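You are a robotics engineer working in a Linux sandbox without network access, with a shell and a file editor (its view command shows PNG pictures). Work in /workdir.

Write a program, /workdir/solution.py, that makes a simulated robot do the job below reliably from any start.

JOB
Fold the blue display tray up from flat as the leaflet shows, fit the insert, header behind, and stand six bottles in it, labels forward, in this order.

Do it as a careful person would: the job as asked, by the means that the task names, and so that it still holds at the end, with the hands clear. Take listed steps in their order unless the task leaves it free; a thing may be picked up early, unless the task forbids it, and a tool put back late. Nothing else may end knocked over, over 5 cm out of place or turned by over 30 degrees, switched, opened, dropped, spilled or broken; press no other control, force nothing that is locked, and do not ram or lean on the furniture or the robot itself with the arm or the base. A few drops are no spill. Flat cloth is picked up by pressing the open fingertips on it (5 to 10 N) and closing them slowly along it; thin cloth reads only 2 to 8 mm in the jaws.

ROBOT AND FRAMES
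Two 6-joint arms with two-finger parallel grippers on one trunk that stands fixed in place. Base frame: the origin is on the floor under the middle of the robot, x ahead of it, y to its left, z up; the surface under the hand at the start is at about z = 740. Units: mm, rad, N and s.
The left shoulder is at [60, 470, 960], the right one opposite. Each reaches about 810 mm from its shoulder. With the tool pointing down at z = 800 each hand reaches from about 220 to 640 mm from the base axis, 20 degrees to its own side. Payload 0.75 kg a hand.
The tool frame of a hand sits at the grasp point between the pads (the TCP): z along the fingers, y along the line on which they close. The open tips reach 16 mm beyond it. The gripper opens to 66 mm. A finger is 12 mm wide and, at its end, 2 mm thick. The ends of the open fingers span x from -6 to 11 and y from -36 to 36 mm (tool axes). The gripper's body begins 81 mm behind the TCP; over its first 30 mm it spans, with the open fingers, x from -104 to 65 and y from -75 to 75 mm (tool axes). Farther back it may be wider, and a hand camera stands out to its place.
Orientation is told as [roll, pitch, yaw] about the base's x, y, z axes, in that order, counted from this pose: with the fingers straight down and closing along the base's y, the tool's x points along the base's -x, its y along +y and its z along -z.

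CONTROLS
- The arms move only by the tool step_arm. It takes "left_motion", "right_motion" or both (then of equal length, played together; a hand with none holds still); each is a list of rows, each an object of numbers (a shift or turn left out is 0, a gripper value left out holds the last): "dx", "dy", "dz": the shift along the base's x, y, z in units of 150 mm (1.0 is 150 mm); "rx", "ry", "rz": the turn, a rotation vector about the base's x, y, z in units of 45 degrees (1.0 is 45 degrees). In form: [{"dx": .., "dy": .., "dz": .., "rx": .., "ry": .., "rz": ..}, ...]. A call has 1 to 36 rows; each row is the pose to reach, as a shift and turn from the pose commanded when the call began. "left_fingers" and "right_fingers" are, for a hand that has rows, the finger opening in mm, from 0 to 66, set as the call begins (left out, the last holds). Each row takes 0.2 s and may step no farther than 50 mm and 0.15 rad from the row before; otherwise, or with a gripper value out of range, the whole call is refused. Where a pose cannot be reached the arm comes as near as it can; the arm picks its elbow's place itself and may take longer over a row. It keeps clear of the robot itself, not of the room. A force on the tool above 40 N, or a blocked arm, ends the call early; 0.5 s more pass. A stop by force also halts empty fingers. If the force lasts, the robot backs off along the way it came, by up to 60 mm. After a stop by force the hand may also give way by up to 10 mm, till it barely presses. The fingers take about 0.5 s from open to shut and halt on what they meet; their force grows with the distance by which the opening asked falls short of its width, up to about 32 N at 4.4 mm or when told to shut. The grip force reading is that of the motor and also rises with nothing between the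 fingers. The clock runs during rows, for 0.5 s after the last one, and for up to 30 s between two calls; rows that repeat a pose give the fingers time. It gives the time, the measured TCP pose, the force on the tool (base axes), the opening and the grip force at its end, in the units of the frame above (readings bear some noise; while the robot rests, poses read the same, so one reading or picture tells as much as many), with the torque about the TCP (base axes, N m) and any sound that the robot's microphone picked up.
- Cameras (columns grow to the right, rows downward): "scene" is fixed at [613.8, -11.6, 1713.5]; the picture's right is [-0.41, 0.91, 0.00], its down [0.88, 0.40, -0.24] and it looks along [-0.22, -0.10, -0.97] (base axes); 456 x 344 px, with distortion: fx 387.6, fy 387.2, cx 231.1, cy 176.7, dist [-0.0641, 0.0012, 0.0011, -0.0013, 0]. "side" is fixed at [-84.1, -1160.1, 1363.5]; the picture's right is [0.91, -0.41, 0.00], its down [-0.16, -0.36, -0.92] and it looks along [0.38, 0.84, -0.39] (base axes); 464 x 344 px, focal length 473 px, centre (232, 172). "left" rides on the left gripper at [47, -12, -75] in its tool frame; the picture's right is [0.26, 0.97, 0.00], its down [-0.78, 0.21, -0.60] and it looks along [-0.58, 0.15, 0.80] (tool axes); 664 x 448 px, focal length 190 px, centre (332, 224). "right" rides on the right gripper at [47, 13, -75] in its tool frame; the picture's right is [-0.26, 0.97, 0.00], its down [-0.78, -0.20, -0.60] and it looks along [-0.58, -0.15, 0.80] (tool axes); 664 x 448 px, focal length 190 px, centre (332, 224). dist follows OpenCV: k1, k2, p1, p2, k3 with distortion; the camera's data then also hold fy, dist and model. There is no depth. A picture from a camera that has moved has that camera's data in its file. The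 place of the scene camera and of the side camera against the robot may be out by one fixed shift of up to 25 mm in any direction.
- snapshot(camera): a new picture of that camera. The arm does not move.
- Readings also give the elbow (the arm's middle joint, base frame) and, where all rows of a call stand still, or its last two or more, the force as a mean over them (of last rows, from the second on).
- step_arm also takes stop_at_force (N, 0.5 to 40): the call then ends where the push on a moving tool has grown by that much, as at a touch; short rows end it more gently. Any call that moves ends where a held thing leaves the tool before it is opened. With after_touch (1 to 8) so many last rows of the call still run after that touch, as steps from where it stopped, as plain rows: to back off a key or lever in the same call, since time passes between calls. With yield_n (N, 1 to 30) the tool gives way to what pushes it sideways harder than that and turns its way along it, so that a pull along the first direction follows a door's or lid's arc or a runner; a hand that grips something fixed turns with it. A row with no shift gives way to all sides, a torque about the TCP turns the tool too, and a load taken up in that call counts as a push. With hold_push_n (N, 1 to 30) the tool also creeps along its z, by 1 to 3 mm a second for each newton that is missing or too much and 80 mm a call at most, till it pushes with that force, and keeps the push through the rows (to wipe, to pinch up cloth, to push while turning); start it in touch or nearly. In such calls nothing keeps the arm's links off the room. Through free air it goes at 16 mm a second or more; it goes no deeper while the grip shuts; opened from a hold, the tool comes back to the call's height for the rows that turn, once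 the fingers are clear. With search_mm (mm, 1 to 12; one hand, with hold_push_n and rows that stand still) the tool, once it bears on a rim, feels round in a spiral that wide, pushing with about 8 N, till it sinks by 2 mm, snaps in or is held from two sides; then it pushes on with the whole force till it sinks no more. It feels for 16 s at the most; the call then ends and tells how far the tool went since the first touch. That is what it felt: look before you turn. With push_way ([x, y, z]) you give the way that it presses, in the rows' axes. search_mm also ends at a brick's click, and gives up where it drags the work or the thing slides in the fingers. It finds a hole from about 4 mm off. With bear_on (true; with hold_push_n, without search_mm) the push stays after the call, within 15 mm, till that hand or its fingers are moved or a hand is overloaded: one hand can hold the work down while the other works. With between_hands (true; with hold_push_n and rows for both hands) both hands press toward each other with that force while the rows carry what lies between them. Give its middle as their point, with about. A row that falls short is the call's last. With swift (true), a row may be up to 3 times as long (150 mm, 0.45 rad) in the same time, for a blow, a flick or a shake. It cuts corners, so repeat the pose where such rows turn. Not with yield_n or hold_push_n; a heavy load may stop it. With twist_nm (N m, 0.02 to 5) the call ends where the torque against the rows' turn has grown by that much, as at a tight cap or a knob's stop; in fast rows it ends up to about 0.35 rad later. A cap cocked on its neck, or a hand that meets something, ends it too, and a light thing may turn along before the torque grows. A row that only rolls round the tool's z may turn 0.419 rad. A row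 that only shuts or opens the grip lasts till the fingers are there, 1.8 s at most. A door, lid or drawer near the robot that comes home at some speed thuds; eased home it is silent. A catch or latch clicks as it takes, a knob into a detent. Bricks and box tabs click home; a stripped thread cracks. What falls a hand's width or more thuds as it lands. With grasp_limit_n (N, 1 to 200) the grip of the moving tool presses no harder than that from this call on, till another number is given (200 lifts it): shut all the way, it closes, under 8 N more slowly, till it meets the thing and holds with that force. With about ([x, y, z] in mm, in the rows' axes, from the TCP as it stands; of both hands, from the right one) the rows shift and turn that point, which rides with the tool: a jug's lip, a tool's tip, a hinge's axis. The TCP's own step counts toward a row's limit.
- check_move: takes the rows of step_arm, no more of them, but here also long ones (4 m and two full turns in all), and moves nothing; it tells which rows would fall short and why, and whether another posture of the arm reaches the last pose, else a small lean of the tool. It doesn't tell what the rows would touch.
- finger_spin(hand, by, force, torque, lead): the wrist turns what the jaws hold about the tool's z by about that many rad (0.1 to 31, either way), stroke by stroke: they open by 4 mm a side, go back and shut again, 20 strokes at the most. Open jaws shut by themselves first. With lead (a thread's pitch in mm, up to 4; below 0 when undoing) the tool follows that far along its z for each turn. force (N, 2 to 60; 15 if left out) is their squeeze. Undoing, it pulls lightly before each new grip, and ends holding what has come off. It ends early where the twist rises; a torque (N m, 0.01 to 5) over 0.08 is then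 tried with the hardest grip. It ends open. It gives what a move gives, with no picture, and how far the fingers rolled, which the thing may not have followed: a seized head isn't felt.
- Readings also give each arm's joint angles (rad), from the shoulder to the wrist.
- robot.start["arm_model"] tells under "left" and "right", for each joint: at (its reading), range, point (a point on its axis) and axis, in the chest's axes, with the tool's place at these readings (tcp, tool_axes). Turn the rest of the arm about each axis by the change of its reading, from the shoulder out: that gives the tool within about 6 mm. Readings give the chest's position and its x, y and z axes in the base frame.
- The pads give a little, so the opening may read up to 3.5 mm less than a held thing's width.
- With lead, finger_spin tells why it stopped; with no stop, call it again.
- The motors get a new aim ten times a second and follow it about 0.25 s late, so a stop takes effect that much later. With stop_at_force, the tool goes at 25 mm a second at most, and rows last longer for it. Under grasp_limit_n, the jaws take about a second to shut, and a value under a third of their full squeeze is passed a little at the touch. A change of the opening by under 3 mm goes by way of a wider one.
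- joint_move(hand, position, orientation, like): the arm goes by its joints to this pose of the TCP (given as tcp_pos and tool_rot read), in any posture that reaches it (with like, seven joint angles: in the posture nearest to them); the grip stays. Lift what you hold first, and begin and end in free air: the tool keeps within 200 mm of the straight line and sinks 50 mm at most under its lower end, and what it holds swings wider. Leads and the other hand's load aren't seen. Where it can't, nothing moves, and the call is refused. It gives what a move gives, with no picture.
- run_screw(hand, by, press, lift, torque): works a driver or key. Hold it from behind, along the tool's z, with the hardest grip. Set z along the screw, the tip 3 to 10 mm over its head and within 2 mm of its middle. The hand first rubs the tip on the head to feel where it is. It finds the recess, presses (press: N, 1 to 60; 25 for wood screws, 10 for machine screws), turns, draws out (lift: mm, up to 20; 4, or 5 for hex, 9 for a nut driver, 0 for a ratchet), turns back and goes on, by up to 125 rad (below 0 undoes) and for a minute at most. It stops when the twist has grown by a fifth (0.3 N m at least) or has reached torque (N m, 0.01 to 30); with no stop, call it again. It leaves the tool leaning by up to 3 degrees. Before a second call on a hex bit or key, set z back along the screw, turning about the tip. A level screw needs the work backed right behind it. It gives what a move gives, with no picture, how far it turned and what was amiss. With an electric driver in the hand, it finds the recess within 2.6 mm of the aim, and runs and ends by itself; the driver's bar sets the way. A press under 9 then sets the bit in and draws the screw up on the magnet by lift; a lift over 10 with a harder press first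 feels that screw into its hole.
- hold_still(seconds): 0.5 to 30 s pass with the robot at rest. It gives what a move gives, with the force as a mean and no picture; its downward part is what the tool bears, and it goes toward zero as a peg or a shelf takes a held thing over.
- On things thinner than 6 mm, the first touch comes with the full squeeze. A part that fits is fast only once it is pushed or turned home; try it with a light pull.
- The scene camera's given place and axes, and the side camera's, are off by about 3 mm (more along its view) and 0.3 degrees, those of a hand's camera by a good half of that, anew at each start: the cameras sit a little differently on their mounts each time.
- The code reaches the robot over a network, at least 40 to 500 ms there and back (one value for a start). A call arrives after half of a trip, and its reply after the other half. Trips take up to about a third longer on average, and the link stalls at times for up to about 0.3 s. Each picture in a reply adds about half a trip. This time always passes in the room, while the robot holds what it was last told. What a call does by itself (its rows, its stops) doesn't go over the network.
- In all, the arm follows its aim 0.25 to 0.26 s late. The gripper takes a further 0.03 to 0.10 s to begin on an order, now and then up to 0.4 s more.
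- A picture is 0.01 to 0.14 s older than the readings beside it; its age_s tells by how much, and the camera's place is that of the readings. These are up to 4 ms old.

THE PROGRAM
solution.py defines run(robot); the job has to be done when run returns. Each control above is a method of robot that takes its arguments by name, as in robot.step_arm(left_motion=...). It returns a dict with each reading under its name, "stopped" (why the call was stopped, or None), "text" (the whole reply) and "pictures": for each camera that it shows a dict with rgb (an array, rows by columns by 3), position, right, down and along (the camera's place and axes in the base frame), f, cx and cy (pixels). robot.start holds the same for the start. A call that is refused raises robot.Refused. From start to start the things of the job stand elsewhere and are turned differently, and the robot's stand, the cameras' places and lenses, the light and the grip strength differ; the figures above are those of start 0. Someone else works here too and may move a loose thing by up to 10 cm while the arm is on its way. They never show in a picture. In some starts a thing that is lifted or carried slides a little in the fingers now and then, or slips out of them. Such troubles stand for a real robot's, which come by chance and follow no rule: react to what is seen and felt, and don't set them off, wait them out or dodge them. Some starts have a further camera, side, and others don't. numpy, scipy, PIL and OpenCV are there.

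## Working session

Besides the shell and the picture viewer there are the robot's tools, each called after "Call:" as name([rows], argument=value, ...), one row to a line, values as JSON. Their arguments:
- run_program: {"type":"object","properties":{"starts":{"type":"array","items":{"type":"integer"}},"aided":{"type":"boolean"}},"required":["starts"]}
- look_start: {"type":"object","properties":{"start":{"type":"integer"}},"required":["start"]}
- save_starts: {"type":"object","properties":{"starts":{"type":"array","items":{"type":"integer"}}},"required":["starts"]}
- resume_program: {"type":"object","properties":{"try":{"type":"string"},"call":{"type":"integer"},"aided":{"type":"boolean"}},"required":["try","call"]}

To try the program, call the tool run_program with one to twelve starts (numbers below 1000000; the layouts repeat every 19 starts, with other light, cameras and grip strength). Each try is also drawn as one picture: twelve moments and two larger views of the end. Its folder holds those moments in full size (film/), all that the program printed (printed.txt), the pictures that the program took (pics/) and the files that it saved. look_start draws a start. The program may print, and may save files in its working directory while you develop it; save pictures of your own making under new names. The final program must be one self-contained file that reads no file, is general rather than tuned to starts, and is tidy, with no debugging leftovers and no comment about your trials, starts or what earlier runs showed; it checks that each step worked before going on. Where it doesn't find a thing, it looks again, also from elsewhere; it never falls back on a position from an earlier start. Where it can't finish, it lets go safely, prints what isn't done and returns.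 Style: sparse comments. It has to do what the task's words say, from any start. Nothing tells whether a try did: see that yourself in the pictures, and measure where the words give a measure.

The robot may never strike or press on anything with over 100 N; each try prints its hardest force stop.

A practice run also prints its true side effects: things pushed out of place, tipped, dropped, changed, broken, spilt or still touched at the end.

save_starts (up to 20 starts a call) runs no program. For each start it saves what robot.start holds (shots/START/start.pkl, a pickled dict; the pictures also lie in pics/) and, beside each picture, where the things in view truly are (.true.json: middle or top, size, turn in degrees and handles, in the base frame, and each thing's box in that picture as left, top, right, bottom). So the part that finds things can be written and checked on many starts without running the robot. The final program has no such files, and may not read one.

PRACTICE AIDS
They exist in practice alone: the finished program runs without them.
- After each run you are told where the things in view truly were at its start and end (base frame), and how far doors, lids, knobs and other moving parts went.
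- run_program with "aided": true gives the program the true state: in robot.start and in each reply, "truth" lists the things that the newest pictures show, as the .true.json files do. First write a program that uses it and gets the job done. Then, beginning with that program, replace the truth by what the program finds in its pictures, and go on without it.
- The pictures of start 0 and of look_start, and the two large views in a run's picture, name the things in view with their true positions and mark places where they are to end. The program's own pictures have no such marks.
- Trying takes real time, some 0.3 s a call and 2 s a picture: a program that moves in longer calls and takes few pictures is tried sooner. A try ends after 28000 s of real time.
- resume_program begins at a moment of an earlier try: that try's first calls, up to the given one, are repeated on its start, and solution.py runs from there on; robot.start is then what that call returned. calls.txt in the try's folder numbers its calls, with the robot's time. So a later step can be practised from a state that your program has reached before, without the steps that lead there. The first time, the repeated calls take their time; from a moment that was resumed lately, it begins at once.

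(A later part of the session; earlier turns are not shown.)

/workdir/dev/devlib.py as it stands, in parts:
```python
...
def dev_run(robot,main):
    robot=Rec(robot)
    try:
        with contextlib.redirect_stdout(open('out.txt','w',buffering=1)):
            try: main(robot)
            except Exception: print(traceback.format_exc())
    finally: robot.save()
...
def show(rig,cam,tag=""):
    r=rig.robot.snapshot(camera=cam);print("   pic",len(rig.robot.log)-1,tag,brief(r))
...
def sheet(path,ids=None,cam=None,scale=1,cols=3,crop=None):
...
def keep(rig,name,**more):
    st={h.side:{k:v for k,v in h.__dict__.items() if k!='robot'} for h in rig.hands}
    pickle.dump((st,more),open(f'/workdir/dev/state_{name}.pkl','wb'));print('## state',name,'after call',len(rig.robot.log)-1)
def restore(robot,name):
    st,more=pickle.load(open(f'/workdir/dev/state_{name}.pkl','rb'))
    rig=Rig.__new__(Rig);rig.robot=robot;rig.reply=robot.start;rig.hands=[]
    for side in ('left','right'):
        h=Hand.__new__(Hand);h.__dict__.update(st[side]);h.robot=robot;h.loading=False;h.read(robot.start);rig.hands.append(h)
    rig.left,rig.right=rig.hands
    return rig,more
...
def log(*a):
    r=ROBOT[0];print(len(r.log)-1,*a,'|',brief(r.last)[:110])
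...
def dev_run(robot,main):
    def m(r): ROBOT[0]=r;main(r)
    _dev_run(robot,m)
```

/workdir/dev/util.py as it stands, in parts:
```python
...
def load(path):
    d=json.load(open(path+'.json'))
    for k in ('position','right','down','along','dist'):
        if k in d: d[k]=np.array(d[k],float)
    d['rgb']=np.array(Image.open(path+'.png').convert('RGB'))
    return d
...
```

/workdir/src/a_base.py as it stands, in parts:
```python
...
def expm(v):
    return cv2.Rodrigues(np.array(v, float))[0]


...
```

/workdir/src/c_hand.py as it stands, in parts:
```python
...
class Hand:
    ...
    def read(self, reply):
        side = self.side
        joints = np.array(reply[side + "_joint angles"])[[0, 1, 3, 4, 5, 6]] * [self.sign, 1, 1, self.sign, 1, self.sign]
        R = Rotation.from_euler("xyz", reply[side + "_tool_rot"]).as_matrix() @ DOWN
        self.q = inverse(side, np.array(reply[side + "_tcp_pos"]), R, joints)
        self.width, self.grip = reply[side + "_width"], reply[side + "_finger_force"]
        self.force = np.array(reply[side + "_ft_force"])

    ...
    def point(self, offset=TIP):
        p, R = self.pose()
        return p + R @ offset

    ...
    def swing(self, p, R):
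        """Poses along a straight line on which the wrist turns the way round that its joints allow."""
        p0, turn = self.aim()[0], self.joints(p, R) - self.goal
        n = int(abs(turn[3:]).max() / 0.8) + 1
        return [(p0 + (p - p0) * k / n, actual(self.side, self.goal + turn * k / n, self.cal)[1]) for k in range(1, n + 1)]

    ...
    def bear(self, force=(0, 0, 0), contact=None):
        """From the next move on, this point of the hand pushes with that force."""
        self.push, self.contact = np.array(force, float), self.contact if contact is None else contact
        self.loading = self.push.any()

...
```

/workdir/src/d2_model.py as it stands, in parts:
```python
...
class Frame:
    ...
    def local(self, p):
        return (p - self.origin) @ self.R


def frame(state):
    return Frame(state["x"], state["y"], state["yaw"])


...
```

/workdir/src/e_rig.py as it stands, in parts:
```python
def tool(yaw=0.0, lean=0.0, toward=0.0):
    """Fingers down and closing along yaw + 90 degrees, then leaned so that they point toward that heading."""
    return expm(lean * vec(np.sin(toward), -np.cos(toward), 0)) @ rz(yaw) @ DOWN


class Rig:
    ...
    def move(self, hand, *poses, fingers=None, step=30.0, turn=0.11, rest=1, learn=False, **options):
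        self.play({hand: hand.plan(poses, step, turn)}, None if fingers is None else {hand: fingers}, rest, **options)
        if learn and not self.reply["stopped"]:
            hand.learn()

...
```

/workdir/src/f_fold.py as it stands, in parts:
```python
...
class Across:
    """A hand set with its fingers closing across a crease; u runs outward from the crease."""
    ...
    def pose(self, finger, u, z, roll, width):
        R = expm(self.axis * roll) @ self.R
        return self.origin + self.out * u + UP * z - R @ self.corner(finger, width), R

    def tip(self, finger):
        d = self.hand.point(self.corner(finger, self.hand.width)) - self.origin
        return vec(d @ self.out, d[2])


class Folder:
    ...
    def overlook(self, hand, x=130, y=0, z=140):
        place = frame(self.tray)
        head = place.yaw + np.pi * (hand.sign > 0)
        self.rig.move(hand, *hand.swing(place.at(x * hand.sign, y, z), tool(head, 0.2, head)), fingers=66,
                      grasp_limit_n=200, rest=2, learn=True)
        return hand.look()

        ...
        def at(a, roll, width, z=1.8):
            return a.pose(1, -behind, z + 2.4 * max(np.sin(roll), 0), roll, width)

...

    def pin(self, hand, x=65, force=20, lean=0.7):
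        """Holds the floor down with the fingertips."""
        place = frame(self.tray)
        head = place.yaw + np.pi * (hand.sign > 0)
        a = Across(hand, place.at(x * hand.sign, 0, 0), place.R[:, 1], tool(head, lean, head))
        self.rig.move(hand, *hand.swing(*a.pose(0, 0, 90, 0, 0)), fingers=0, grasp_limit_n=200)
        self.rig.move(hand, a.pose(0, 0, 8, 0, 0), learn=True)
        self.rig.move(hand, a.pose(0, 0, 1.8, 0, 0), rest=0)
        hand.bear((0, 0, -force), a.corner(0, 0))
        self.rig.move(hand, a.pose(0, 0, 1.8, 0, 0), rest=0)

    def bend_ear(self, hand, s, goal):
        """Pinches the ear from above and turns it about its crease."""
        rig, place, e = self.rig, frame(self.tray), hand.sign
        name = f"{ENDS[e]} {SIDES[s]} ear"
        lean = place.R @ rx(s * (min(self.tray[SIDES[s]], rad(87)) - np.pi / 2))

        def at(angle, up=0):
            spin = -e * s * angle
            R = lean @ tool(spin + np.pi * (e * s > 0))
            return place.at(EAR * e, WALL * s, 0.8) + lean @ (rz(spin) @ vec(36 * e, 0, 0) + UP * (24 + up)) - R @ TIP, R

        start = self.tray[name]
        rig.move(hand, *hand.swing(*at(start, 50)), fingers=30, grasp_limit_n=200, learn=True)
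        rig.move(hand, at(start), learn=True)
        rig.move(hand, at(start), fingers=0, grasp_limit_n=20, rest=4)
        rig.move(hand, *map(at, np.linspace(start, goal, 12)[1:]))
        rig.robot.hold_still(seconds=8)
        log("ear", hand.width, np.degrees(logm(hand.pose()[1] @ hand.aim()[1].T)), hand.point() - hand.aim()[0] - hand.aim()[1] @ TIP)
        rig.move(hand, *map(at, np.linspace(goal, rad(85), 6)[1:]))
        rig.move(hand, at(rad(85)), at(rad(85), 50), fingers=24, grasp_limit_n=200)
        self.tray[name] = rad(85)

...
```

Call:
resume_program(try="037_start3", call=168, aided=true)

```text
start 3: the program ran to its end; ended at 315 s after 20 calls; force stops 0; side effects: dp tray is still touched; picture: runs/038_start3/film.png
truly, at the start (base frame, mm): blue display tray middle [487.0, -71.0, 741.0], turned -87.0 degrees; white display insert middle [516.0, -433.0, 802.0], turned 2.0 degrees; syrup bottle middle [324.0, 217.0, 788.0], turned -32.0 degrees; syrup bottle middle [388.0, 225.0, 788.0], turned -173.0 degrees; syrup bottle middle [580.0, 168.0, 788.0], turned -96.0 degrees; syrup bottle middle [357.0, 319.0, 788.0], turned 163.0 degrees; syrup bottle middle [515.0, 201.0, 788.0], turned -149.0 degrees; syrup bottle middle [532.0, 288.0, 788.0], turned 38.0 degrees; blue display tray front wall middle [404.0, -74.0, 741.0], turned to -0.0 degrees (shut 90.0, open 0.0); blue display tray left front ear middle [401.0, 39.0, 741.0], turned to -0.0 degrees (shut 90.0, open 0.0); blue display tray right front ear middle [411.0, -188.0, 741.0], turned to 0.0 degrees (shut 90.0, open 0.0); blue display tray left inner wall middle [479.0, 95.0, 741.0], turned to -0.0 degrees (shut 90.0, open 0.0); blue display tray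 left outer wall middle [481.0, 44.0, 741.0], turned to 0.0 degrees (shut 90.0, open 0.0); blue display tray left wall top middle [480.0, 70.0, 741.0], turned to -0.0 degrees (shut 90.0, open 0.0); blue display tray right outer wall middle [492.0, -185.0, 741.0], turned to 0.0 degrees (shut 90.0, open 0.0); blue display tray right wall top middle [493.0, -211.0, 741.0], turned to -0.0 degrees (shut 90.0, open 0.0)
truly, at the end (base frame, mm): blue display tray middle [395.0, -87.0, 741.0], turned -93.0 degrees; white display insert middle [516.0, -433.0, 802.0], turned 2.0 degrees; syrup bottle middle [324.0, 217.0, 788.0], turned -32.0 degrees; syrup bottle middle [388.0, 225.0, 788.0], turned -173.0 degrees; syrup bottle middle [580.0, 168.0, 788.0], turned -96.0 degrees; syrup bottle middle [357.0, 319.0, 788.0], turned 163.0 degrees; syrup bottle middle [515.0, 201.0, 788.0], turned -149.0 degrees; syrup bottle middle [532.0, 288.0, 788.0], turned 38.0 degrees; blue display tray left outer wall middle [402.0, 27.0, 741.0], turned to 0.2 degrees (shut 90.0, open 0.0); blue display tray front wall middle [332.0, -84.0, 764.0], turned to 78.7 degrees (shut 90.0, open 0.0); blue display tray back wall middle [456.0, -91.0, 764.0], turned to 84.3 degrees (shut 90.0, open 0.0); blue display tray left front ear middle [338.0, 30.0, 762.0], turned to -1.1 degrees (shut 90.0, open 0.0); blue display tray left back ear middle [463.0, 23.0, 763.0], turned to -1.0 degrees (shut 90.0, open 0.0); blue display tray left wall top middle [403.0, 53.0, 741.0], turned to 0.0 degrees (shut 90.0, open 0.0); blue display tray left inner wall middle [405.0, 78.0, 741.0], turned to -0.0 degrees (shut 90.0, open 0.0); blue display tray right front ear middle [352.0, -175.0, 768.0], turned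 to 86.7 degrees (shut 90.0, open 0.0)
truly, parts that move: blue display tray front wall turns from 90 (shut) to 0 (open) degrees: -0 at the start, -0 to 82.1 on the way, 78.7 at the end; blue display tray left front ear turns from 90 (shut) to 0 (open) degrees: -0 at the start, -1.2 to -0 on the way, -1.1 at the end; blue display tray right front ear turns from 90 (shut) to 0 (open) degrees: 0 at the start, -1.4 to 146.4 on the way, 86.7 at the end; blue display tray left inner wall turns from 90 (shut) to 0 (open) degrees: -0 at the start, -0 to -0 on the way, -0 at the end; blue display tray left outer wall turns from 90 (shut) to 0 (open) degrees: 0 at the start, 0 to 0.3 on the way, 0.2 at the end; blue display tray left wall top turns from 90 (shut) to 0 (open) degrees: -0 at the start, -0 to 0.1 on the way, 0 at the end; blue display tray right outer wall turns from 90 (shut) to 0 (open) degrees: 0 at the start, -0.2 to 0.9 on the way, -0 at the end; blue display tray right wall top turns from 90 (shut) to 0 (open) degrees: -0 at the start, -0 to 2.8 on the way, 1 at the end
```

```bash
cd /workdir; ./o
```

```text
== /workdir/runs/038_start3
13 caught [46.8  4.4] 56.8 | riw=2 rwt=3 rbe=85 rfe=86 fw=81 bw=84 @395,-87,741 -93 t0
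14 rolled [22.9 28.5] 39.4 | rbe=104 rfe=119 bw=92 fw=81 @395,-87,741 -93 t0
19 see 396.4 -83.0 -92.6 b=84.1 f=81.1 rbe=84.5 rfe=85.0 ri=4.1 ro=-3.0 0.0039 | fw=79 bw=84 rfe=87 @395,-87,741 -93 t0
## state f after call 19
   pic 20  fw=79 bw=84 rfe=87 @395,-87,741 -93 t0
```

```bash
cd /workdir; python3 - <<'E'
s=open('src/f_fold.py').read()
a=s.index('    def pin(self');b=s.index('    def bend_ear')
s=s[:a]+'''    def holding(self, hand, up=0.0, angle=None, tray=None):
        """The pose in which a hand holds the front wall."""
        tray = tray or self.tray
        place, head = frame(tray), np.pi * (hand.sign > 0)
        lean = place.R @ rx(np.pi / 2 - (angle or tray["front"]))
        R = lean @ tool(head, 0.6, head)
        return place.at(42 * hand.sign, -WALL, 0.8) + lean[:, 2] * (26 + up) - R @ TIP, R

    def hold(self, hand):
        rig = self.rig
        rig.move(hand, *hand.swing(*self.holding(hand, 55)), fingers=30, grasp_limit_n=200, learn=True)
        rig.move(hand, self.holding(hand), learn=True)
        rig.move(hand, self.holding(hand), fingers=0, grasp_limit_n=20, rest=4)
        rig.move(hand, self.holding(hand), fingers=0, grasp_limit_n=200, rest=0)

    def press(self, hand, force=9):
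        hand.bear((0, 0, -force), TIP)
        self.rig.move(hand, self.holding(hand, 0, rad(90)), rest=0)

    def let_go(self, hand):
        hand.bear()
        self.rig.move(hand, self.holding(hand, 1), rest=0)
        self.rig.move(hand, self.holding(hand, 1), self.holding(hand, 60), fingers=24, grasp_limit_n=200)

    def close_end(self, hand, holder):
        """Sweeps the end flap up and over the ears with one finger, the other backs it, and both press it home."""
        rig, place, e = self.rig, frame(self.tray), hand.sign
        out = place.R[:, 0] * e
        a = Across(hand, place.at(0, -4, 0), out, expm(out * 0.1 * e) @ tool(place.yaw + np.pi / 2))

        def inner(u, z, width, lean=0.75):
            return a.pose(1, u, z, -lean, width)

        def outer(u, z, width, lean):
            return a.pose(-1, u, z, -lean, width)

        def say(tag):
            log(tag, a.tip(1), a.tip(-1), hand.width, hand.grip, place.R.T @ hand.force, place.local(holder.point()))
            show(rig, holder.side)

        rig.move(hand, *hand.swing(*inner(205, 60, 0)), fingers=0, grasp_limit_n=200)
        rig.move(hand, inner(205, 12, 0), learn=True)
        rig.place(hand, *inner(203, 4, 0))
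        p, R = self.holding(holder, 10)
        rig.move(holder, (p, expm(place.R[:, 1] * -0.05 * e) @ R))
        say("lifted")
        rig.move(hand, inner(180, 4, 0), step=10, rest=0)
        rig.move(hand, inner(176, 14, 0), rest=0)
        self.press(holder)
        say("under")
        rig.move(hand, inner(168, 32, 0), inner(154, 50, 0), step=10, rest=0)
        say("a")
        rig.move(hand, inner(132, 66, 50), fingers=50)
        say("b")
        rig.move(hand, inner(110, 75, 50), inner(88, 77, 50), step=10)
        say("c")
        rig.move(hand, inner(70, 72, 50), outer(94, 28, 50, 0.75), step=10)
        say("d")
        rig.move(hand, outer(92.5, 27, 42, 0.5), fingers=42, turn=0.07)
        say("e")
        rig.move(hand, outer(92.5, 24, 36, 0.2), fingers=36, turn=0.07)
        say("f")
        rig.move(hand, outer(92.5, 18, 26, 0), fingers=26, turn=0.07)
        say("g")
        rig.move(hand, outer(92, 12, 6, 0), fingers=0, rest=4)
        say("h")
        p, R = hand.aim()
        rig.move(hand, (p, R), (p + UP * 60, R), fingers=24)

'''+s[b:]
open('src/f_fold.py','w').write(s)
E
cat > solution.py <<'E'
exec(open('/workdir/dev/devlib.py').read())
def run(robot): dev_run(robot,main)
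def main(robot):
    rig,m=restore(robot,'e');L,R=rig.hands;f=Folder(rig,m['tray'])
    f.hold(L);f.close_end(R,L);f.let_go(L)
    f.overlook(R,x=110);keep(rig,'f',tray=f.tray)
E
./dry 037 24
```

```text
gap 16.1 [('main', 5), ('close_end', 896)]
wx 300.68 ('left', array([ 300.7,   79.3, 1003. ]), [('main', 5), ('let_go', 851)])
q 0.43 ('left', [-0.95, 0.76, 1.49, -0.79, 0.51, 1.26], [('main', 5), ('close_end', 877), ('press', 846)])
q4 0.3 ('left', [('main', 5), ('close_end', 873)])
```

Call:
resume_program(try="037_start3", call=168, aided=true)

```text
start 3: the program ran to its end; ended at 326 s after 35 calls; force stops 0; side effects: none; picture: runs/039_start3/film.png
truly, at the start (base frame, mm): blue display tray middle [487.0, -71.0, 741.0], turned -87.0 degrees; white display insert middle [516.0, -433.0, 802.0], turned 2.0 degrees; syrup bottle middle [324.0, 217.0, 788.0], turned -32.0 degrees; syrup bottle middle [388.0, 225.0, 788.0], turned -173.0 degrees; syrup bottle middle [580.0, 168.0, 788.0], turned -96.0 degrees; syrup bottle middle [357.0, 319.0, 788.0], turned 163.0 degrees; syrup bottle middle [515.0, 201.0, 788.0], turned -149.0 degrees; syrup bottle middle [532.0, 288.0, 788.0], turned 38.0 degrees; blue display tray front wall middle [404.0, -74.0, 741.0], turned to -0.0 degrees (shut 90.0, open 0.0); blue display tray left front ear middle [401.0, 39.0, 741.0], turned to -0.0 degrees (shut 90.0, open 0.0); blue display tray right front ear middle [411.0, -188.0, 741.0], turned to 0.0 degrees (shut 90.0, open 0.0); blue display tray left inner wall middle [479.0, 95.0, 741.0], turned to -0.0 degrees (shut 90.0, open 0.0); blue display tray left outer wall middle [481.0, 44.0, 741.0], turned to 0.0 degrees (shut 90.0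, open 0.0); blue display tray left wall top middle [480.0, 70.0, 741.0], turned to -0.0 degrees (shut 90.0, open 0.0); blue display tray right outer wall middle [492.0, -185.0, 741.0], turned to 0.0 degrees (shut 90.0, open 0.0); blue display tray right wall top middle [493.0, -211.0, 741.0], turned to -0.0 degrees (shut 90.0, open 0.0)
truly, at the end (base frame, mm): blue display tray middle [396.0, -86.0, 741.0], turned -93.0 degrees; white display insert middle [502.0, -401.0, 802.0], turned -19.0 degrees; syrup bottle middle [324.0, 217.0, 788.0], turned -32.0 degrees; syrup bottle middle [388.0, 225.0, 788.0], turned -173.0 degrees; syrup bottle middle [580.0, 168.0, 788.0], turned -96.0 degrees; syrup bottle middle [357.0, 319.0, 788.0], turned 163.0 degrees; syrup bottle middle [515.0, 201.0, 788.0], turned -149.0 degrees; syrup bottle middle [532.0, 288.0, 788.0], turned 38.0 degrees; blue display tray front wall middle [334.0, -83.0, 764.0], turned to 80.9 degrees (shut 90.0, open 0.0); blue display tray right inner wall middle [390.0, -184.0, 789.0], turned to 57.8 degrees (shut 90.0, open 0.0); blue display tray left front ear middle [340.0, 31.0, 763.0], turned to -1.1 degrees (shut 90.0, open 0.0); blue display tray right wall top middle [389.0, -206.0, 780.0], turned to 54.5 degrees (shut 90.0, open 0.0); blue display tray right front ear middle [354.0, -174.0, 767.0], turned to 86.7 degrees (shut 90.0, open 0.0); blue display tray right outer wall middle [390.0, -192.0, 759.0], turned to 50.6 degrees (shut 90.0, open 0.0); blue display tray right back ear middle [426.0, -178.0, 765.0], turned to 86.5 degrees (shut 90.0, open 0.0); blue display tray left outer wall middle [402.0, 28.0, 741.0], turned to 0.7 degrees (shut 90.0, open 0.0)
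truly, parts that move: blue display tray front wall turns from 90 (shut) to 0 (open) degrees: -0 at the start, -0 to 91.6 on the way, 80.9 at the end; blue display tray left front ear turns from 90 (shut) to 0 (open) degrees: -0 at the start, -1.1 to -0 on the way, -1.1 at the end; blue display tray right front ear turns from 90 (shut) to 0 (open) degrees: 0 at the start, 0 to 90 on the way, 86.7 at the end; blue display tray left inner wall turns from 90 (shut) to 0 (open) degrees: -0 at the start, -0 to -0 on the way, -0 at the end; blue display tray left outer wall turns from 90 (shut) to 0 (open) degrees: 0 at the start, 0 to 1.4 on the way, 0.7 at the end; blue display tray left wall top turns from 90 (shut) to 0 (open) degrees: -0 at the start, -0 to 0.2 on the way, 0.2 at the end; blue display tray right outer wall turns from 90 (shut) to 0 (open) degrees: 0 at the start, 0 to 90.5 on the way, 50.6 at the end; blue display tray right wall top turns from 90 (shut) to 0 (open) degrees: -0 at the start, -0 to 103.7 on the way, 54.5 at the end
```

```bash
cd /workdir; W=230 ./o | grep -v pic; ./sheet -s 1 -c 4 -x "(130,20,530,330)"
```

```text
== /workdir/runs/039_start3
9 lifted [202.7   3.2] [202.8   3.2] 0.1 25.8 [0.4 0.9 1.2] [-44.4 -62.5  31.4] | fw=79 rbe=85 @392,-86,748 -93 t3
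13 under [180.4  14. ] [180.5  13.9] 0.1 25.7 [ 3.9  3.  -3.1] [-45.6 -58.4  24.3] | riw=6 fw=92 rwt=6 row=4 rbe=85 rfe=86 @392,-84,741 -93 t0
15 a [155.1  50.1] [155.2  50. ] 0.1 25.5 [ 1.7 -0.1 -1.4] [-45.3 -58.2  24.2] | riw=16 fw=91 rwt=35 row=12 rbe=85 rfe=86 @393,-84,741 -93 t0
17 b [132.1  65.6] [168.9  31.3] 50.3 0.0 [ 1.7 -1.9  2.5] [-45.1 -58.1  24.2] | riw=16 fw=91 rwt=45 row=28 rbe=85 rfe=87 @393,-85,741 -93 t0
19 c [87.8 76.6] [124.6  42.2] 50.4 0.3 [ 2.7 -3.3  1.8] [-44.9 -57.8  24.2] | riw=15 rwt=50 fw=91 row=61 rbe=85 rfe=89 @393,-85,741 -93 t0
21 d [56.1 63.1] [93.2 28.6] 50.7 0.4 [ 2.1 -2.9  3.2] [-44.5 -57.5  24.4] | rwt=64 riw=15 row=82 rbe=88 fw=91 rfe=89 @393,-85,741 -93 t0
23 e [53.5 49.3] [89.8 29.3] 41.4 0.1 [ 2.7 -3.   1.3] [-44.3 -57.3  24.4] | rwt=76 riw=14 row=90 rbe=91 fw=91 rfe=90 @394,-85,741 -93 t0
25 f [56.7 33.1] [91.6 25.8] 35.7 0.1 [ 3.  -1.6  2.6] [-44.2 -57.1  24.4] | rwt=103 riw=17 row=90 rbe=90 rfe=90 fw=91 @394,-85,741 -93 t0
27 g [63.8 20.5] [89.7 20.3] 25.9 0.7 [ 2.2 -3.3  2.4] [-44.  -56.9  24.4] | riw=42 rwt=104 row=90 rbe=90 rfe=90 fw=91 @394,-85,741 -93 t0
29 h [82.2 20.7] [87.4 20.7] 5.2 33.2 [-2.3  1.1  4.2] [-44.4 -55.9  24. ] | rwt=71 riw=109 row=90 rbe=90 rfe=90 fw=91 @396,-85,741 -92 t0
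## state f after call 35
```

View /workdir/pics/sheet.png

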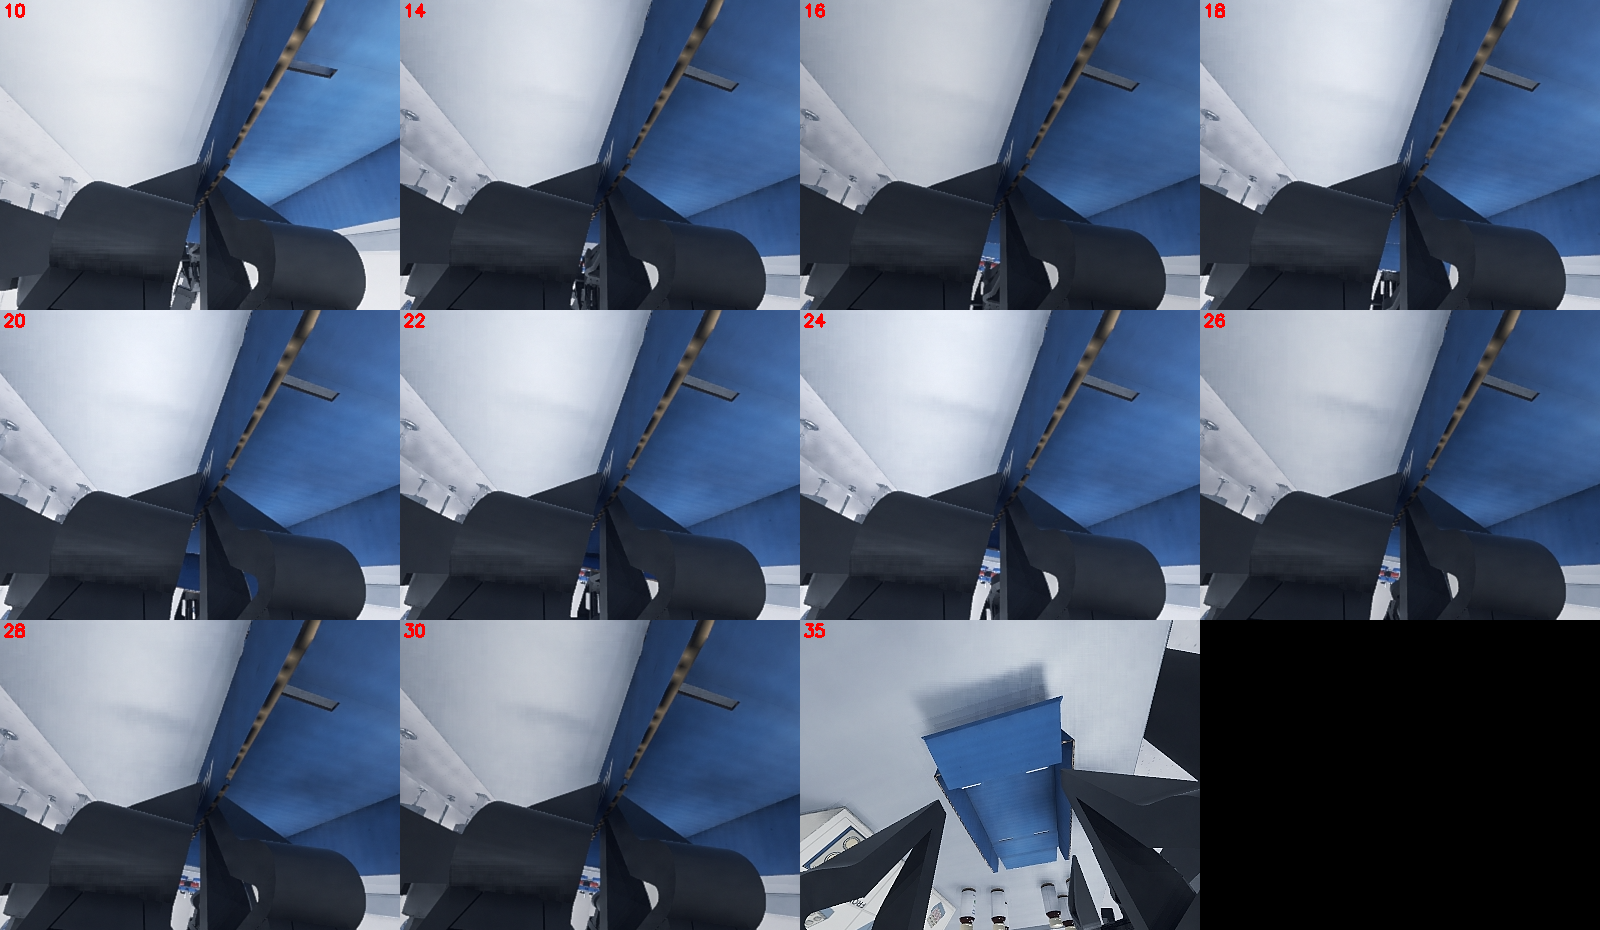

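```bash
cd /workdir; python3 - <<'E'
s=open('src/f_fold.py').read()
s=s.replace("            show(rig, holder.side)\n","")
a=s.index('        rig.move(hand, outer(92, 12, 6, 0)');b=s.index('    def bend_ear')
s=s[:a]+'''        for w, z in ((18, 19), (12, 18)):
            rig.move(hand, outer(92, z, w, 0), fingers=w)
            say(w)
        rig.move(hand, outer(92, 17, 7, 0), fingers=0, grasp_limit_n=8, rest=4)
        say("h")
        for z in (14, 11, 8):
            rig.move(hand, outer(92, z, 7, 0))
            say(z)
        rig.move(hand, outer(92, 8, 7, 0), fingers=0, grasp_limit_n=20, rest=3)
        say("hard")
        p, R = hand.aim()
        rig.move(hand, (p, R), fingers=12, grasp_limit_n=200)
        say("open")
        rig.move(hand, (p, R), (p + UP * 60, R), fingers=24)

'''+s[b:]
open('src/f_fold.py','w').write(s)
E
```

```text
(no output)
```

Call:
resume_program(try="037_start3", call=168, aided=true)

```text
start 3: the program ran to its end; ended at 331 s after 33 calls; force stops 0; side effects: none; picture: runs/040_start3/film.png
truly, at the start (base frame, mm): blue display tray middle [487.0, -71.0, 741.0], turned -87.0 degrees; white display insert middle [516.0, -433.0, 802.0], turned 2.0 degrees; syrup bottle middle [324.0, 217.0, 788.0], turned -32.0 degrees; syrup bottle middle [388.0, 225.0, 788.0], turned -173.0 degrees; syrup bottle middle [580.0, 168.0, 788.0], turned -96.0 degrees; syrup bottle middle [357.0, 319.0, 788.0], turned 163.0 degrees; syrup bottle middle [515.0, 201.0, 788.0], turned -149.0 degrees; syrup bottle middle [532.0, 288.0, 788.0], turned 38.0 degrees; blue display tray front wall middle [404.0, -74.0, 741.0], turned to -0.0 degrees (shut 90.0, open 0.0); blue display tray left front ear middle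 [401.0, 39.0, 741.0], turned to -0.0 degrees (shut 90.0, open 0.0); blue display tray right front ear middle [411.0, -188.0, 741.0], turned to 0.0 degrees (shut 90.0, open 0.0); blue display tray left inner wall middle [479.0, 95.0, 741.0], turned to -0.0 degrees (shut 90.0, open 0.0); blue display tray left outer wall middle [481.0, 44.0, 741.0], turned to 0.0 degrees (shut 90.0, open 0.0); blue display tray left wall top middle [480.0, 70.0, 741.0], turned to -0.0 degrees (shut 90.0, open 0.0); blue display tray right outer wall middle [492.0, -185.0, 741.0], turned to 0.0 degrees (shut 90.0, open 0.0); blue display tray right wall top middle [493.0, -211.0, 741.0], turned to -0.0 degrees (shut 90.0, open 0.0)
truly, at the end (base frame, mm): blue display tray middle [396.0, -86.0, 741.0], turned -94.0 degrees; white display insert middle [501.0, -399.0, 802.0], turned -20.0 degrees; syrup bottle middle [324.0, 217.0, 788.0], turned -32.0 degrees; syrup bottle middle [388.0, 225.0, 788.0], turned -173.0 degrees; syrup bottle middle [580.0, 168.0, 788.0], turned -96.0 degrees; syrup bottle middle [357.0, 319.0, 788.0], turned 163.0 degrees; syrup bottle middle [515.0, 201.0, 788.0], turned -149.0 degrees; syrup bottle middle [532.0, 288.0, 788.0], turned 38.0 degrees; blue display tray front wall middle [333.0, -82.0, 764.0], turned to 80.9 degrees (shut 90.0, open 0.0); blue display tray right inner wall middle [389.0, -186.0, 795.0], turned to 40.2 degrees (shut 90.0, open 0.0); blue display tray left front ear middle [340.0, 32.0, 763.0], turned to -1.1 degrees (shut 90.0, open 0.0); blue display tray right wall top middle [388.0, -206.0, 780.0], turned to 56.0 degrees (shut 90.0, open 0.0); blue display tray right front ear middle [353.0, -173.0, 767.0], turned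 to 86.7 degrees (shut 90.0, open 0.0); blue display tray right outer wall middle [389.0, -191.0, 759.0], turned to 50.4 degrees (shut 90.0, open 0.0); blue display tray right back ear middle [425.0, -178.0, 765.0], turned to 86.5 degrees (shut 90.0, open 0.0); blue display tray left outer wall middle [403.0, 28.0, 741.0], turned to 0.7 degrees (shut 90.0, open 0.0)
truly, parts that move: blue display tray front wall turns from 90 (shut) to 0 (open) degrees: -0 at the start, -0 to 91.5 on the way, 80.9 at the end; blue display tray left front ear turns from 90 (shut) to 0 (open) degrees: -0 at the start, -1.1 to -0 on the way, -1.1 at the end; blue display tray right front ear turns from 90 (shut) to 0 (open) degrees: 0 at the start, 0 to 90 on the way, 86.7 at the end; blue display tray left inner wall turns from 90 (shut) to 0 (open) degrees: -0 at the start, -0 to -0 on the way, -0 at the end; blue display tray left outer wall turns from 90 (shut) to 0 (open) degrees: 0 at the start, 0 to 1.5 on the way, 0.7 at the end; blue display tray left wall top turns from 90 (shut) to 0 (open) degrees: -0 at the start, -0 to 0.1 on the way, 0.1 at the end; blue display tray right outer wall turns from 90 (shut) to 0 (open) degrees: 0 at the start, 0 to 90.5 on the way, 50.4 at the end; blue display tray right wall top turns from 90 (shut) to 0 (open) degrees: -0 at the start, -0 to 104.1 on the way, 56 at the end
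```

```bash
cd /workdir; W=230 ./o | tail -n +9; ./sheet -s 1.5 -c 4 -x "(130,20,530,330)"
```

```text
19 f [55.9 32.6] [90.8 25.3] 35.7 0.2 [ 2.8 -2.2  2.5] [-47.  -55.5  23.4] | rwt=98 riw=25 row=88 rbe=89 rfe=90 fw=91 @395,-83,741 -93 t0
20 g [62.9 20.1] [89.2 19.9] 26.3 0.2 [ 3.2 -2.7  3.2] [-46.7 -55.4  23.4] | riw=44 rwt=104 row=90 rbe=90 rfe=90 fw=91 @395,-83,741 -93 t0
21 18 [69.5 19.4] [87.5 19.4] 18.0 0.8 [-4.4  2.1 -2.1] [-46.5 -55.7  23.6] | riw=55 rwt=104 row=90 rbe=90 rfe=90 fw=91 @395,-84,741 -93 t0
22 12 [73.4 19.4] [87.5 19.2] 14.1 11.3 [-5.8  2.7 -0.7] [-46.3 -55.6  23.6] | riw=68 rwt=96 row=89 rbe=89 rfe=90 fw=91 @395,-84,741 -93 t0
23 h [73.6 19.4] [87.7 19.2] 14.1 6.8 [-6.9  3.4  0.7] [-46.  -55.6  23.6] | riw=69 rwt=95 row=89 rbe=89 rfe=90 fw=91 @395,-84,741 -93 t0
24 14 [73.7 19.1] [87.8 18.9] 14.1 7.3 [-2.8 -1.4 10.6] [-45.7 -55.2  23.4] | riw=69 rwt=95 row=89 rbe=89 rfe=90 fw=91 @395,-84,741 -93 t0
25 11 [73.7 19.1] [87.8 18.9] 14.1 6.7 [-0.5 -2.5 13.3] [-45.7 -55.2  23.4] | riw=69 rwt=95 row=89 rbe=89 rfe=90 fw=91 @395,-84,741 -93 t0
26 8 [73.7 17.9] [88.  17.7] 14.3 8.8 [-0.  -3.5 16.2] [-45.7 -55.1  23.3] | riw=69 row=89 rwt=95 rbe=89 rfe=90 fw=91 @395,-84,741 -93 t0
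27 hard [73.9 17.7] [87.9 17.5] 14.0 17.9 [ 1.7 -4.7 17.7] [-45.7 -55.1  23.3] | riw=72 row=89 rwt=93 rbe=89 rfe=90 fw=91 @395,-84,741 -93 t0
28 open [73.8 17.6] [87.9 17.4] 14.1 10.6 [ 1.2 -3.7 18.9] [-45.7 -55.1  23.3] | riw=72 row=89 rwt=93 rbe=89 rfe=90 fw=91 @395,-84,741 -93 t0
## state f after call 33
```

```bash
cd /workdir; python3 - <<'E'
s=open('src/f_fold.py').read()
a=s.index('        for w, z in ((18, 19)');b=s.index('    def bend_ear')
s=s[:a]+'''        rig.move(hand, outer(92, 7, 20, 0), fingers=20)
        say("low")
        rig.move(hand, outer(92, 7, 7, 0), fingers=0, rest=4)
        say("h")
        for n in (20, 12, 7):
            rig.move(hand, outer(92, 7, 7, 0), fingers=0, grasp_limit_n=n, rest=3)
            say(n)
        rig.move(hand, outer(92, 2, 7, 0), rest=3)
        say("down")
        p, R = hand.aim()
        rig.move(hand, (p, R), fingers=12, grasp_limit_n=200)
        say("open")
        rig.move(hand, (p, R), (p + UP * 60, R), fingers=24)

'''+s[b:]
open('src/f_fold.py','w').write(s)
E
```

```text
(no output)
```

Call:
resume_program(try="037_start3", call=168, aided=true)

```text
start 3: the program ran to its end; ended at 335 s after 34 calls; force stops 0; side effects: none; picture: runs/041_start3/film.png
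truly, at the start (base frame, mm): blue display tray middle [487.0, -71.0, 741.0], turned -87.0 degrees; white display insert middle [516.0, -433.0, 802.0], turned 2.0 degrees; syrup bottle middle [324.0, 217.0, 788.0], turned -32.0 degrees; syrup bottle middle [388.0, 225.0, 788.0], turned -173.0 degrees; syrup bottle middle [580.0, 168.0, 788.0], turned -96.0 degrees; syrup bottle middle [357.0, 319.0, 788.0], turned 163.0 degrees; syrup bottle middle [515.0, 201.0, 788.0], turned -149.0 degrees; syrup bottle middle [532.0, 288.0, 788.0], turned 38.0 degrees; blue display tray front wall middle [404.0, -74.0, 741.0], turned to -0.0 degrees (shut 90.0, open 0.0); blue display tray left front ear middle [401.0, 39.0, 741.0], turned to -0.0 degrees (shut 90.0, open 0.0); blue display tray right front ear middle [411.0, -188.0, 741.0], turned to 0.0 degrees (shut 90.0, open 0.0); blue display tray left inner wall middle [479.0, 95.0, 741.0], turned to -0.0 degrees (shut 90.0, open 0.0); blue display tray left outer wall middle [481.0, 44.0, 741.0], turned to 0.0 degrees (shut 90.0, open 0.0); blue display tray left wall top middle [480.0, 70.0, 741.0], turned to -0.0 degrees (shut 90.0, open 0.0); blue display tray right outer wall middle [492.0, -185.0, 741.0], turned to 0.0 degrees (shut 90.0, open 0.0); blue display tray right wall top middle [493.0, -211.0, 741.0], turned to -0.0 degrees (shut 90.0, open 0.0)
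truly, at the end (base frame, mm): blue display tray middle [395.0, -87.0, 741.0], turned -94.0 degrees; white display insert middle [501.0, -400.0, 802.0], turned -20.0 degrees; syrup bottle middle [324.0, 217.0, 788.0], turned -32.0 degrees; syrup bottle middle [388.0, 225.0, 788.0], turned -173.0 degrees; syrup bottle middle [580.0, 168.0, 788.0], turned -96.0 degrees; syrup bottle middle [357.0, 319.0, 788.0], turned 163.0 degrees; syrup bottle middle [515.0, 201.0, 788.0], turned -149.0 degrees; syrup bottle middle [532.0, 288.0, 788.0], turned 38.0 degrees; blue display tray front wall middle [337.0, -83.0, 765.0], turned to 91.0 degrees (shut 90.0, open 0.0); blue display tray right wall top middle [389.0, -175.0, 788.0], turned to 88.4 degrees (shut 90.0, open 0.0); blue display tray left front ear middle [344.0, 31.0, 763.0], turned to -1.1 degrees (shut 90.0, open 0.0); blue display tray right outer wall middle [389.0, -177.0, 765.0], turned to 89.4 degrees (shut 90.0, open 0.0); blue display tray right inner wall middle [389.0, -173.0, 765.0], turned to 92.1 degrees (shut 90.0, open 0.0); blue display tray right back ear middle [424.0, -177.0, 765.0], turned to 89.5 degrees (shut 90.0, open 0.0); blue display tray right front ear middle [356.0, -173.0, 763.0], turned to 89.5 degrees (shut 90.0, open 0.0); blue display tray left outer wall middle [402.0, 28.0, 741.0], turned to 0.3 degrees (shut 90.0, open 0.0)
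truly, parts that move: blue display tray front wall turns from 90 (shut) to 0 (open) degrees: -0 at the start, -0 to 91.6 on the way, 91 at the end; blue display tray left front ear turns from 90 (shut) to 0 (open) degrees: -0 at the start, -1.1 to -0 on the way, -1.1 at the end; blue display tray right front ear turns from 90 (shut) to 0 (open) degrees: 0 at the start, 0 to 90.1 on the way, 89.5 at the end; blue display tray left inner wall turns from 90 (shut) to 0 (open) degrees: -0 at the start, -0 to -0 on the way, -0 at the end; blue display tray left outer wall turns from 90 (shut) to 0 (open) degrees: 0 at the start, 0 to 1.7 on the way, 0.3 at the end; blue display tray left wall top turns from 90 (shut) to 0 (open) degrees: -0 at the start, -0 to 0.2 on the way, 0.2 at the end; blue display tray right outer wall turns from 90 (shut) to 0 (open) degrees: 0 at the start, -0.5 to 90.6 on the way, 89.4 at the end; blue display tray right wall top turns from 90 (shut) to 0 (open) degrees: -0 at the start, -0 to 103.7 on the way, 88.4 at the end
```

```bash
cd /workdir; W=230 ./o | tail -n +9; ./sheet -s 1.5 -c 4 -x "(130,20,530,330)"
```

```text
21 f [56.2 32.2] [91.8 24.8] 36.4 0.1 [ 2.1 -3.1  3.6] [-45.4 -56.5  23.9] | rwt=104 riw=16 row=91 rbe=91 rfe=90 fw=92 @394,-85,741 -93 t0
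22 g [64.6 19. ] [90.8 18.8] 26.2 0.2 [ 1.6 -2.5  1. ] [-45.2 -56.4  23.9] | riw=44 rwt=104 row=90 rbe=90 rfe=90 fw=91 @394,-85,741 -93 t0
23 low [68.7  9.9] [89.1  9.7] 20.4 1.4 [-1.  -0.7  3.8] [-45.1 -56.3  23.8] | riw=56 row=90 rwt=104 rbe=90 rfe=90 fw=91 @395,-85,741 -93 t0
24 h [83.4 11.4] [88.7 11.3] 5.3 33.0 [-4.6  4.   1.7] [-44.8 -55.9  23.9] | riw=109 row=90 rwt=71 rbe=90 rfe=90 fw=91 @395,-86,741 -93 t0
25 20 [84.  11.1] [89.4 11. ] 5.4 20.3 [-3.5  1.4 -1.4] [-44.6 -55.8  24. ] | riw=109 row=90 rwt=71 rbe=90 rfe=90 fw=91 @395,-86,741 -93 t0
26 12 [84.1 11.2] [89.6 11.1] 5.5 13.4 [-3.9  1.8 -0.3] [-44.5 -55.7  23.9] | riw=109 row=90 rwt=71 rbe=90 rfe=90 fw=91 @395,-86,741 -93 t0
27 7 [83.9 11.1] [89.9 11. ] 6.0 7.2 [-2.8  2.9 -0.8] [-44.5 -55.7  24. ] | riw=109 row=90 rwt=71 rbe=90 rfe=90 fw=91 @395,-87,741 -93 t0
   !! 28  ['heard: click, click']
28 down [83.8  9.2] [89.9  9.1] 6.1 7.6 [ 1.2 -1.8 11.7] [-44.4 -55.5  23.9] | riw=92 row=90 rwt=88 rbe=90 rfe=90 fw=91 @395,-87,741 -93 t0
29 open [80.8  9.1] [92.8  9. ] 12.0 0.0 [-0.5 -0.1 -0.8] [-44.3 -55.5  23.9] | riw=92 row=89 rwt=88 rbe=90 rfe=90 fw=91 @395,-87,741 -93 t0
## state f after call 34
```

```bash
cd /workdir; python3 - <<'E'
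import json,glob,numpy as np,cv2
S=0.42;tiles=[]
for k in range(19):
    f=sorted(glob.glob(f'shots/{k}/pics/*scene*.true.json'))[0];T=json.load(open(f))
    if k==0: print(type(T), (T if isinstance(T,list) else list(T.values())[0])[:1] if False else str(T)[:900])
    T=T if isinstance(T,list) else T['things']
    im=np.full((int(620*S),int(1300*S),3),255,np.uint8)
    def P(x,y): return int((560-y)*S),int((780-x)*S)
    def box(c,s,yaw,col):
        a=np.radians(yaw);R=np.array([[np.cos(a),-np.sin(a)],[np.sin(a),np.cos(a)]])
        cv2.polylines(im,[np.array([P(*(np.array(c[:2])+R@(np.array(d)*s))) for d in ((.5,.5),(.5,-.5),(-.5,-.5),(-.5,.5))])],True,col,1)
    for t in T:
        if t['name']=='blue display tray': box(t['centre'],(382,212),t['yaw'],(255,0,0))
        elif 'insert' in t['name']: box(t['centre'],(166,111),t['yaw'],(0,0,255));print(k,t['centre'],t['yaw'],end=' | ')
        elif 'bottle' in t['name']: cv2.circle(im,P(*t['centre'][:2]),int(17.5*S),(0,100,0),-1)
    for y in (0,215,345,-340): cv2.line(im,P(160,y),P(780,y),(200,200,200))
    for x in (330,540): cv2.line(im,P(x,560),P(x,-740),(200,200,200))
    cv2.circle(im,P(60,470),int(590*S),(0,200,200));cv2.circle(im,P(60,-470),int(590*S),(0,200,200))
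    cv2.putText(im,str(k),(3,16),0,.6,(0,0,0),2);im[-1]=0;im[:,-1]=0;tiles.append(im)
tiles.append(tiles[0]*0)
cv2.imwrite('pics/sheet.png',np.vstack([np.hstack(tiles[i:i+4]) for i in range(0,20,4)]))
E
```

```text
<class 'dict'> {'time_s': 0.0, 'things': [{'name': 'blue display tray', 'centre': [449.0, -164.0, 741.0], 'size': [181.0, 117.0, 2.0], 'yaw': -97.0, 'tilt': 0, 'foot_top_z': [740.0, 742.0], 'box': [160, 159, 242, 230]}, {'name': 'white display insert', 'centre': [513.0, -486.0, 802.0], 'size': [166.0, 111.0, 125.0], 'yaw': -10.0, 'tilt': 0, 'foot_top_z': [740.0, 865.0], 'box': [45, 129, 117, 202]}, {'name': 'syrup bottle', 'centre': [333.0, 90.0, 788.0], 'size': [35.0, 35.0, 96.0], 'yaw': -47.0, 'tilt': 0, 'foot_top_z': [740.0, 836.0], 'box': [301, 179, 320, 200]}, {'name': 'syrup bottle', 'centre': [307.0, 179.0, 788.0], 'size': [35.0, 35.0, 96.0], 'yaw': -117.0, 'tilt': 0, 'foot_top_z': [740.0, 836.0], 'box': [353, 186, 359, 196]}, {'name': 'syrup bottle', 'centre': [365.0, 22.0, 788.0], 'size': [35.0, 35.0, 96.0], 'yaw': -98.0, 'tilt': 0, 'foot_top_z': [740.0, 836.0], 'box': [272, 180, 289, 200]}, {
0 [513.0, -486.0, 802.0] -10.0 | 1 [419.0, -531.0, 802.0] -169.0 | 2 [387.0, -652.0, 802.0] 35.0 | 3 [516.0, -433.0, 802.0] 2.0 | 4 [396.0, -412.0, 802.0] 28.0 | 5 [364.0, -347.0, 802.0] 59.0 | 6 [357.0, -467.0, 802.0] 94.0 | 7 [363.0, -361.0, 802.0] -154.0 | 8 [450.0, -433.0, 802.0] -112.0 | 9 [409.0, -452.0, 802.0] 20.0 | 10 [441.0, -447.0, 802.0] -150.0 | 11 [485.0, -386.0, 802.0] -136.0 | 12 [427.0, -621.0, 802.0] 96.0 | 13 [397.0, -450.0, 802.0] 60.0 | 14 [540.0, -396.0, 802.0] 130.0 | 15 [442.0, -568.0, 802.0] -62.0 | 16 [519.0, -393.0, 802.0] 1.0 | 17 [406.0, -449.0, 802.0] 14.0 | 18 [674.0, -340.0, 802.0] 25.0 | 
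```

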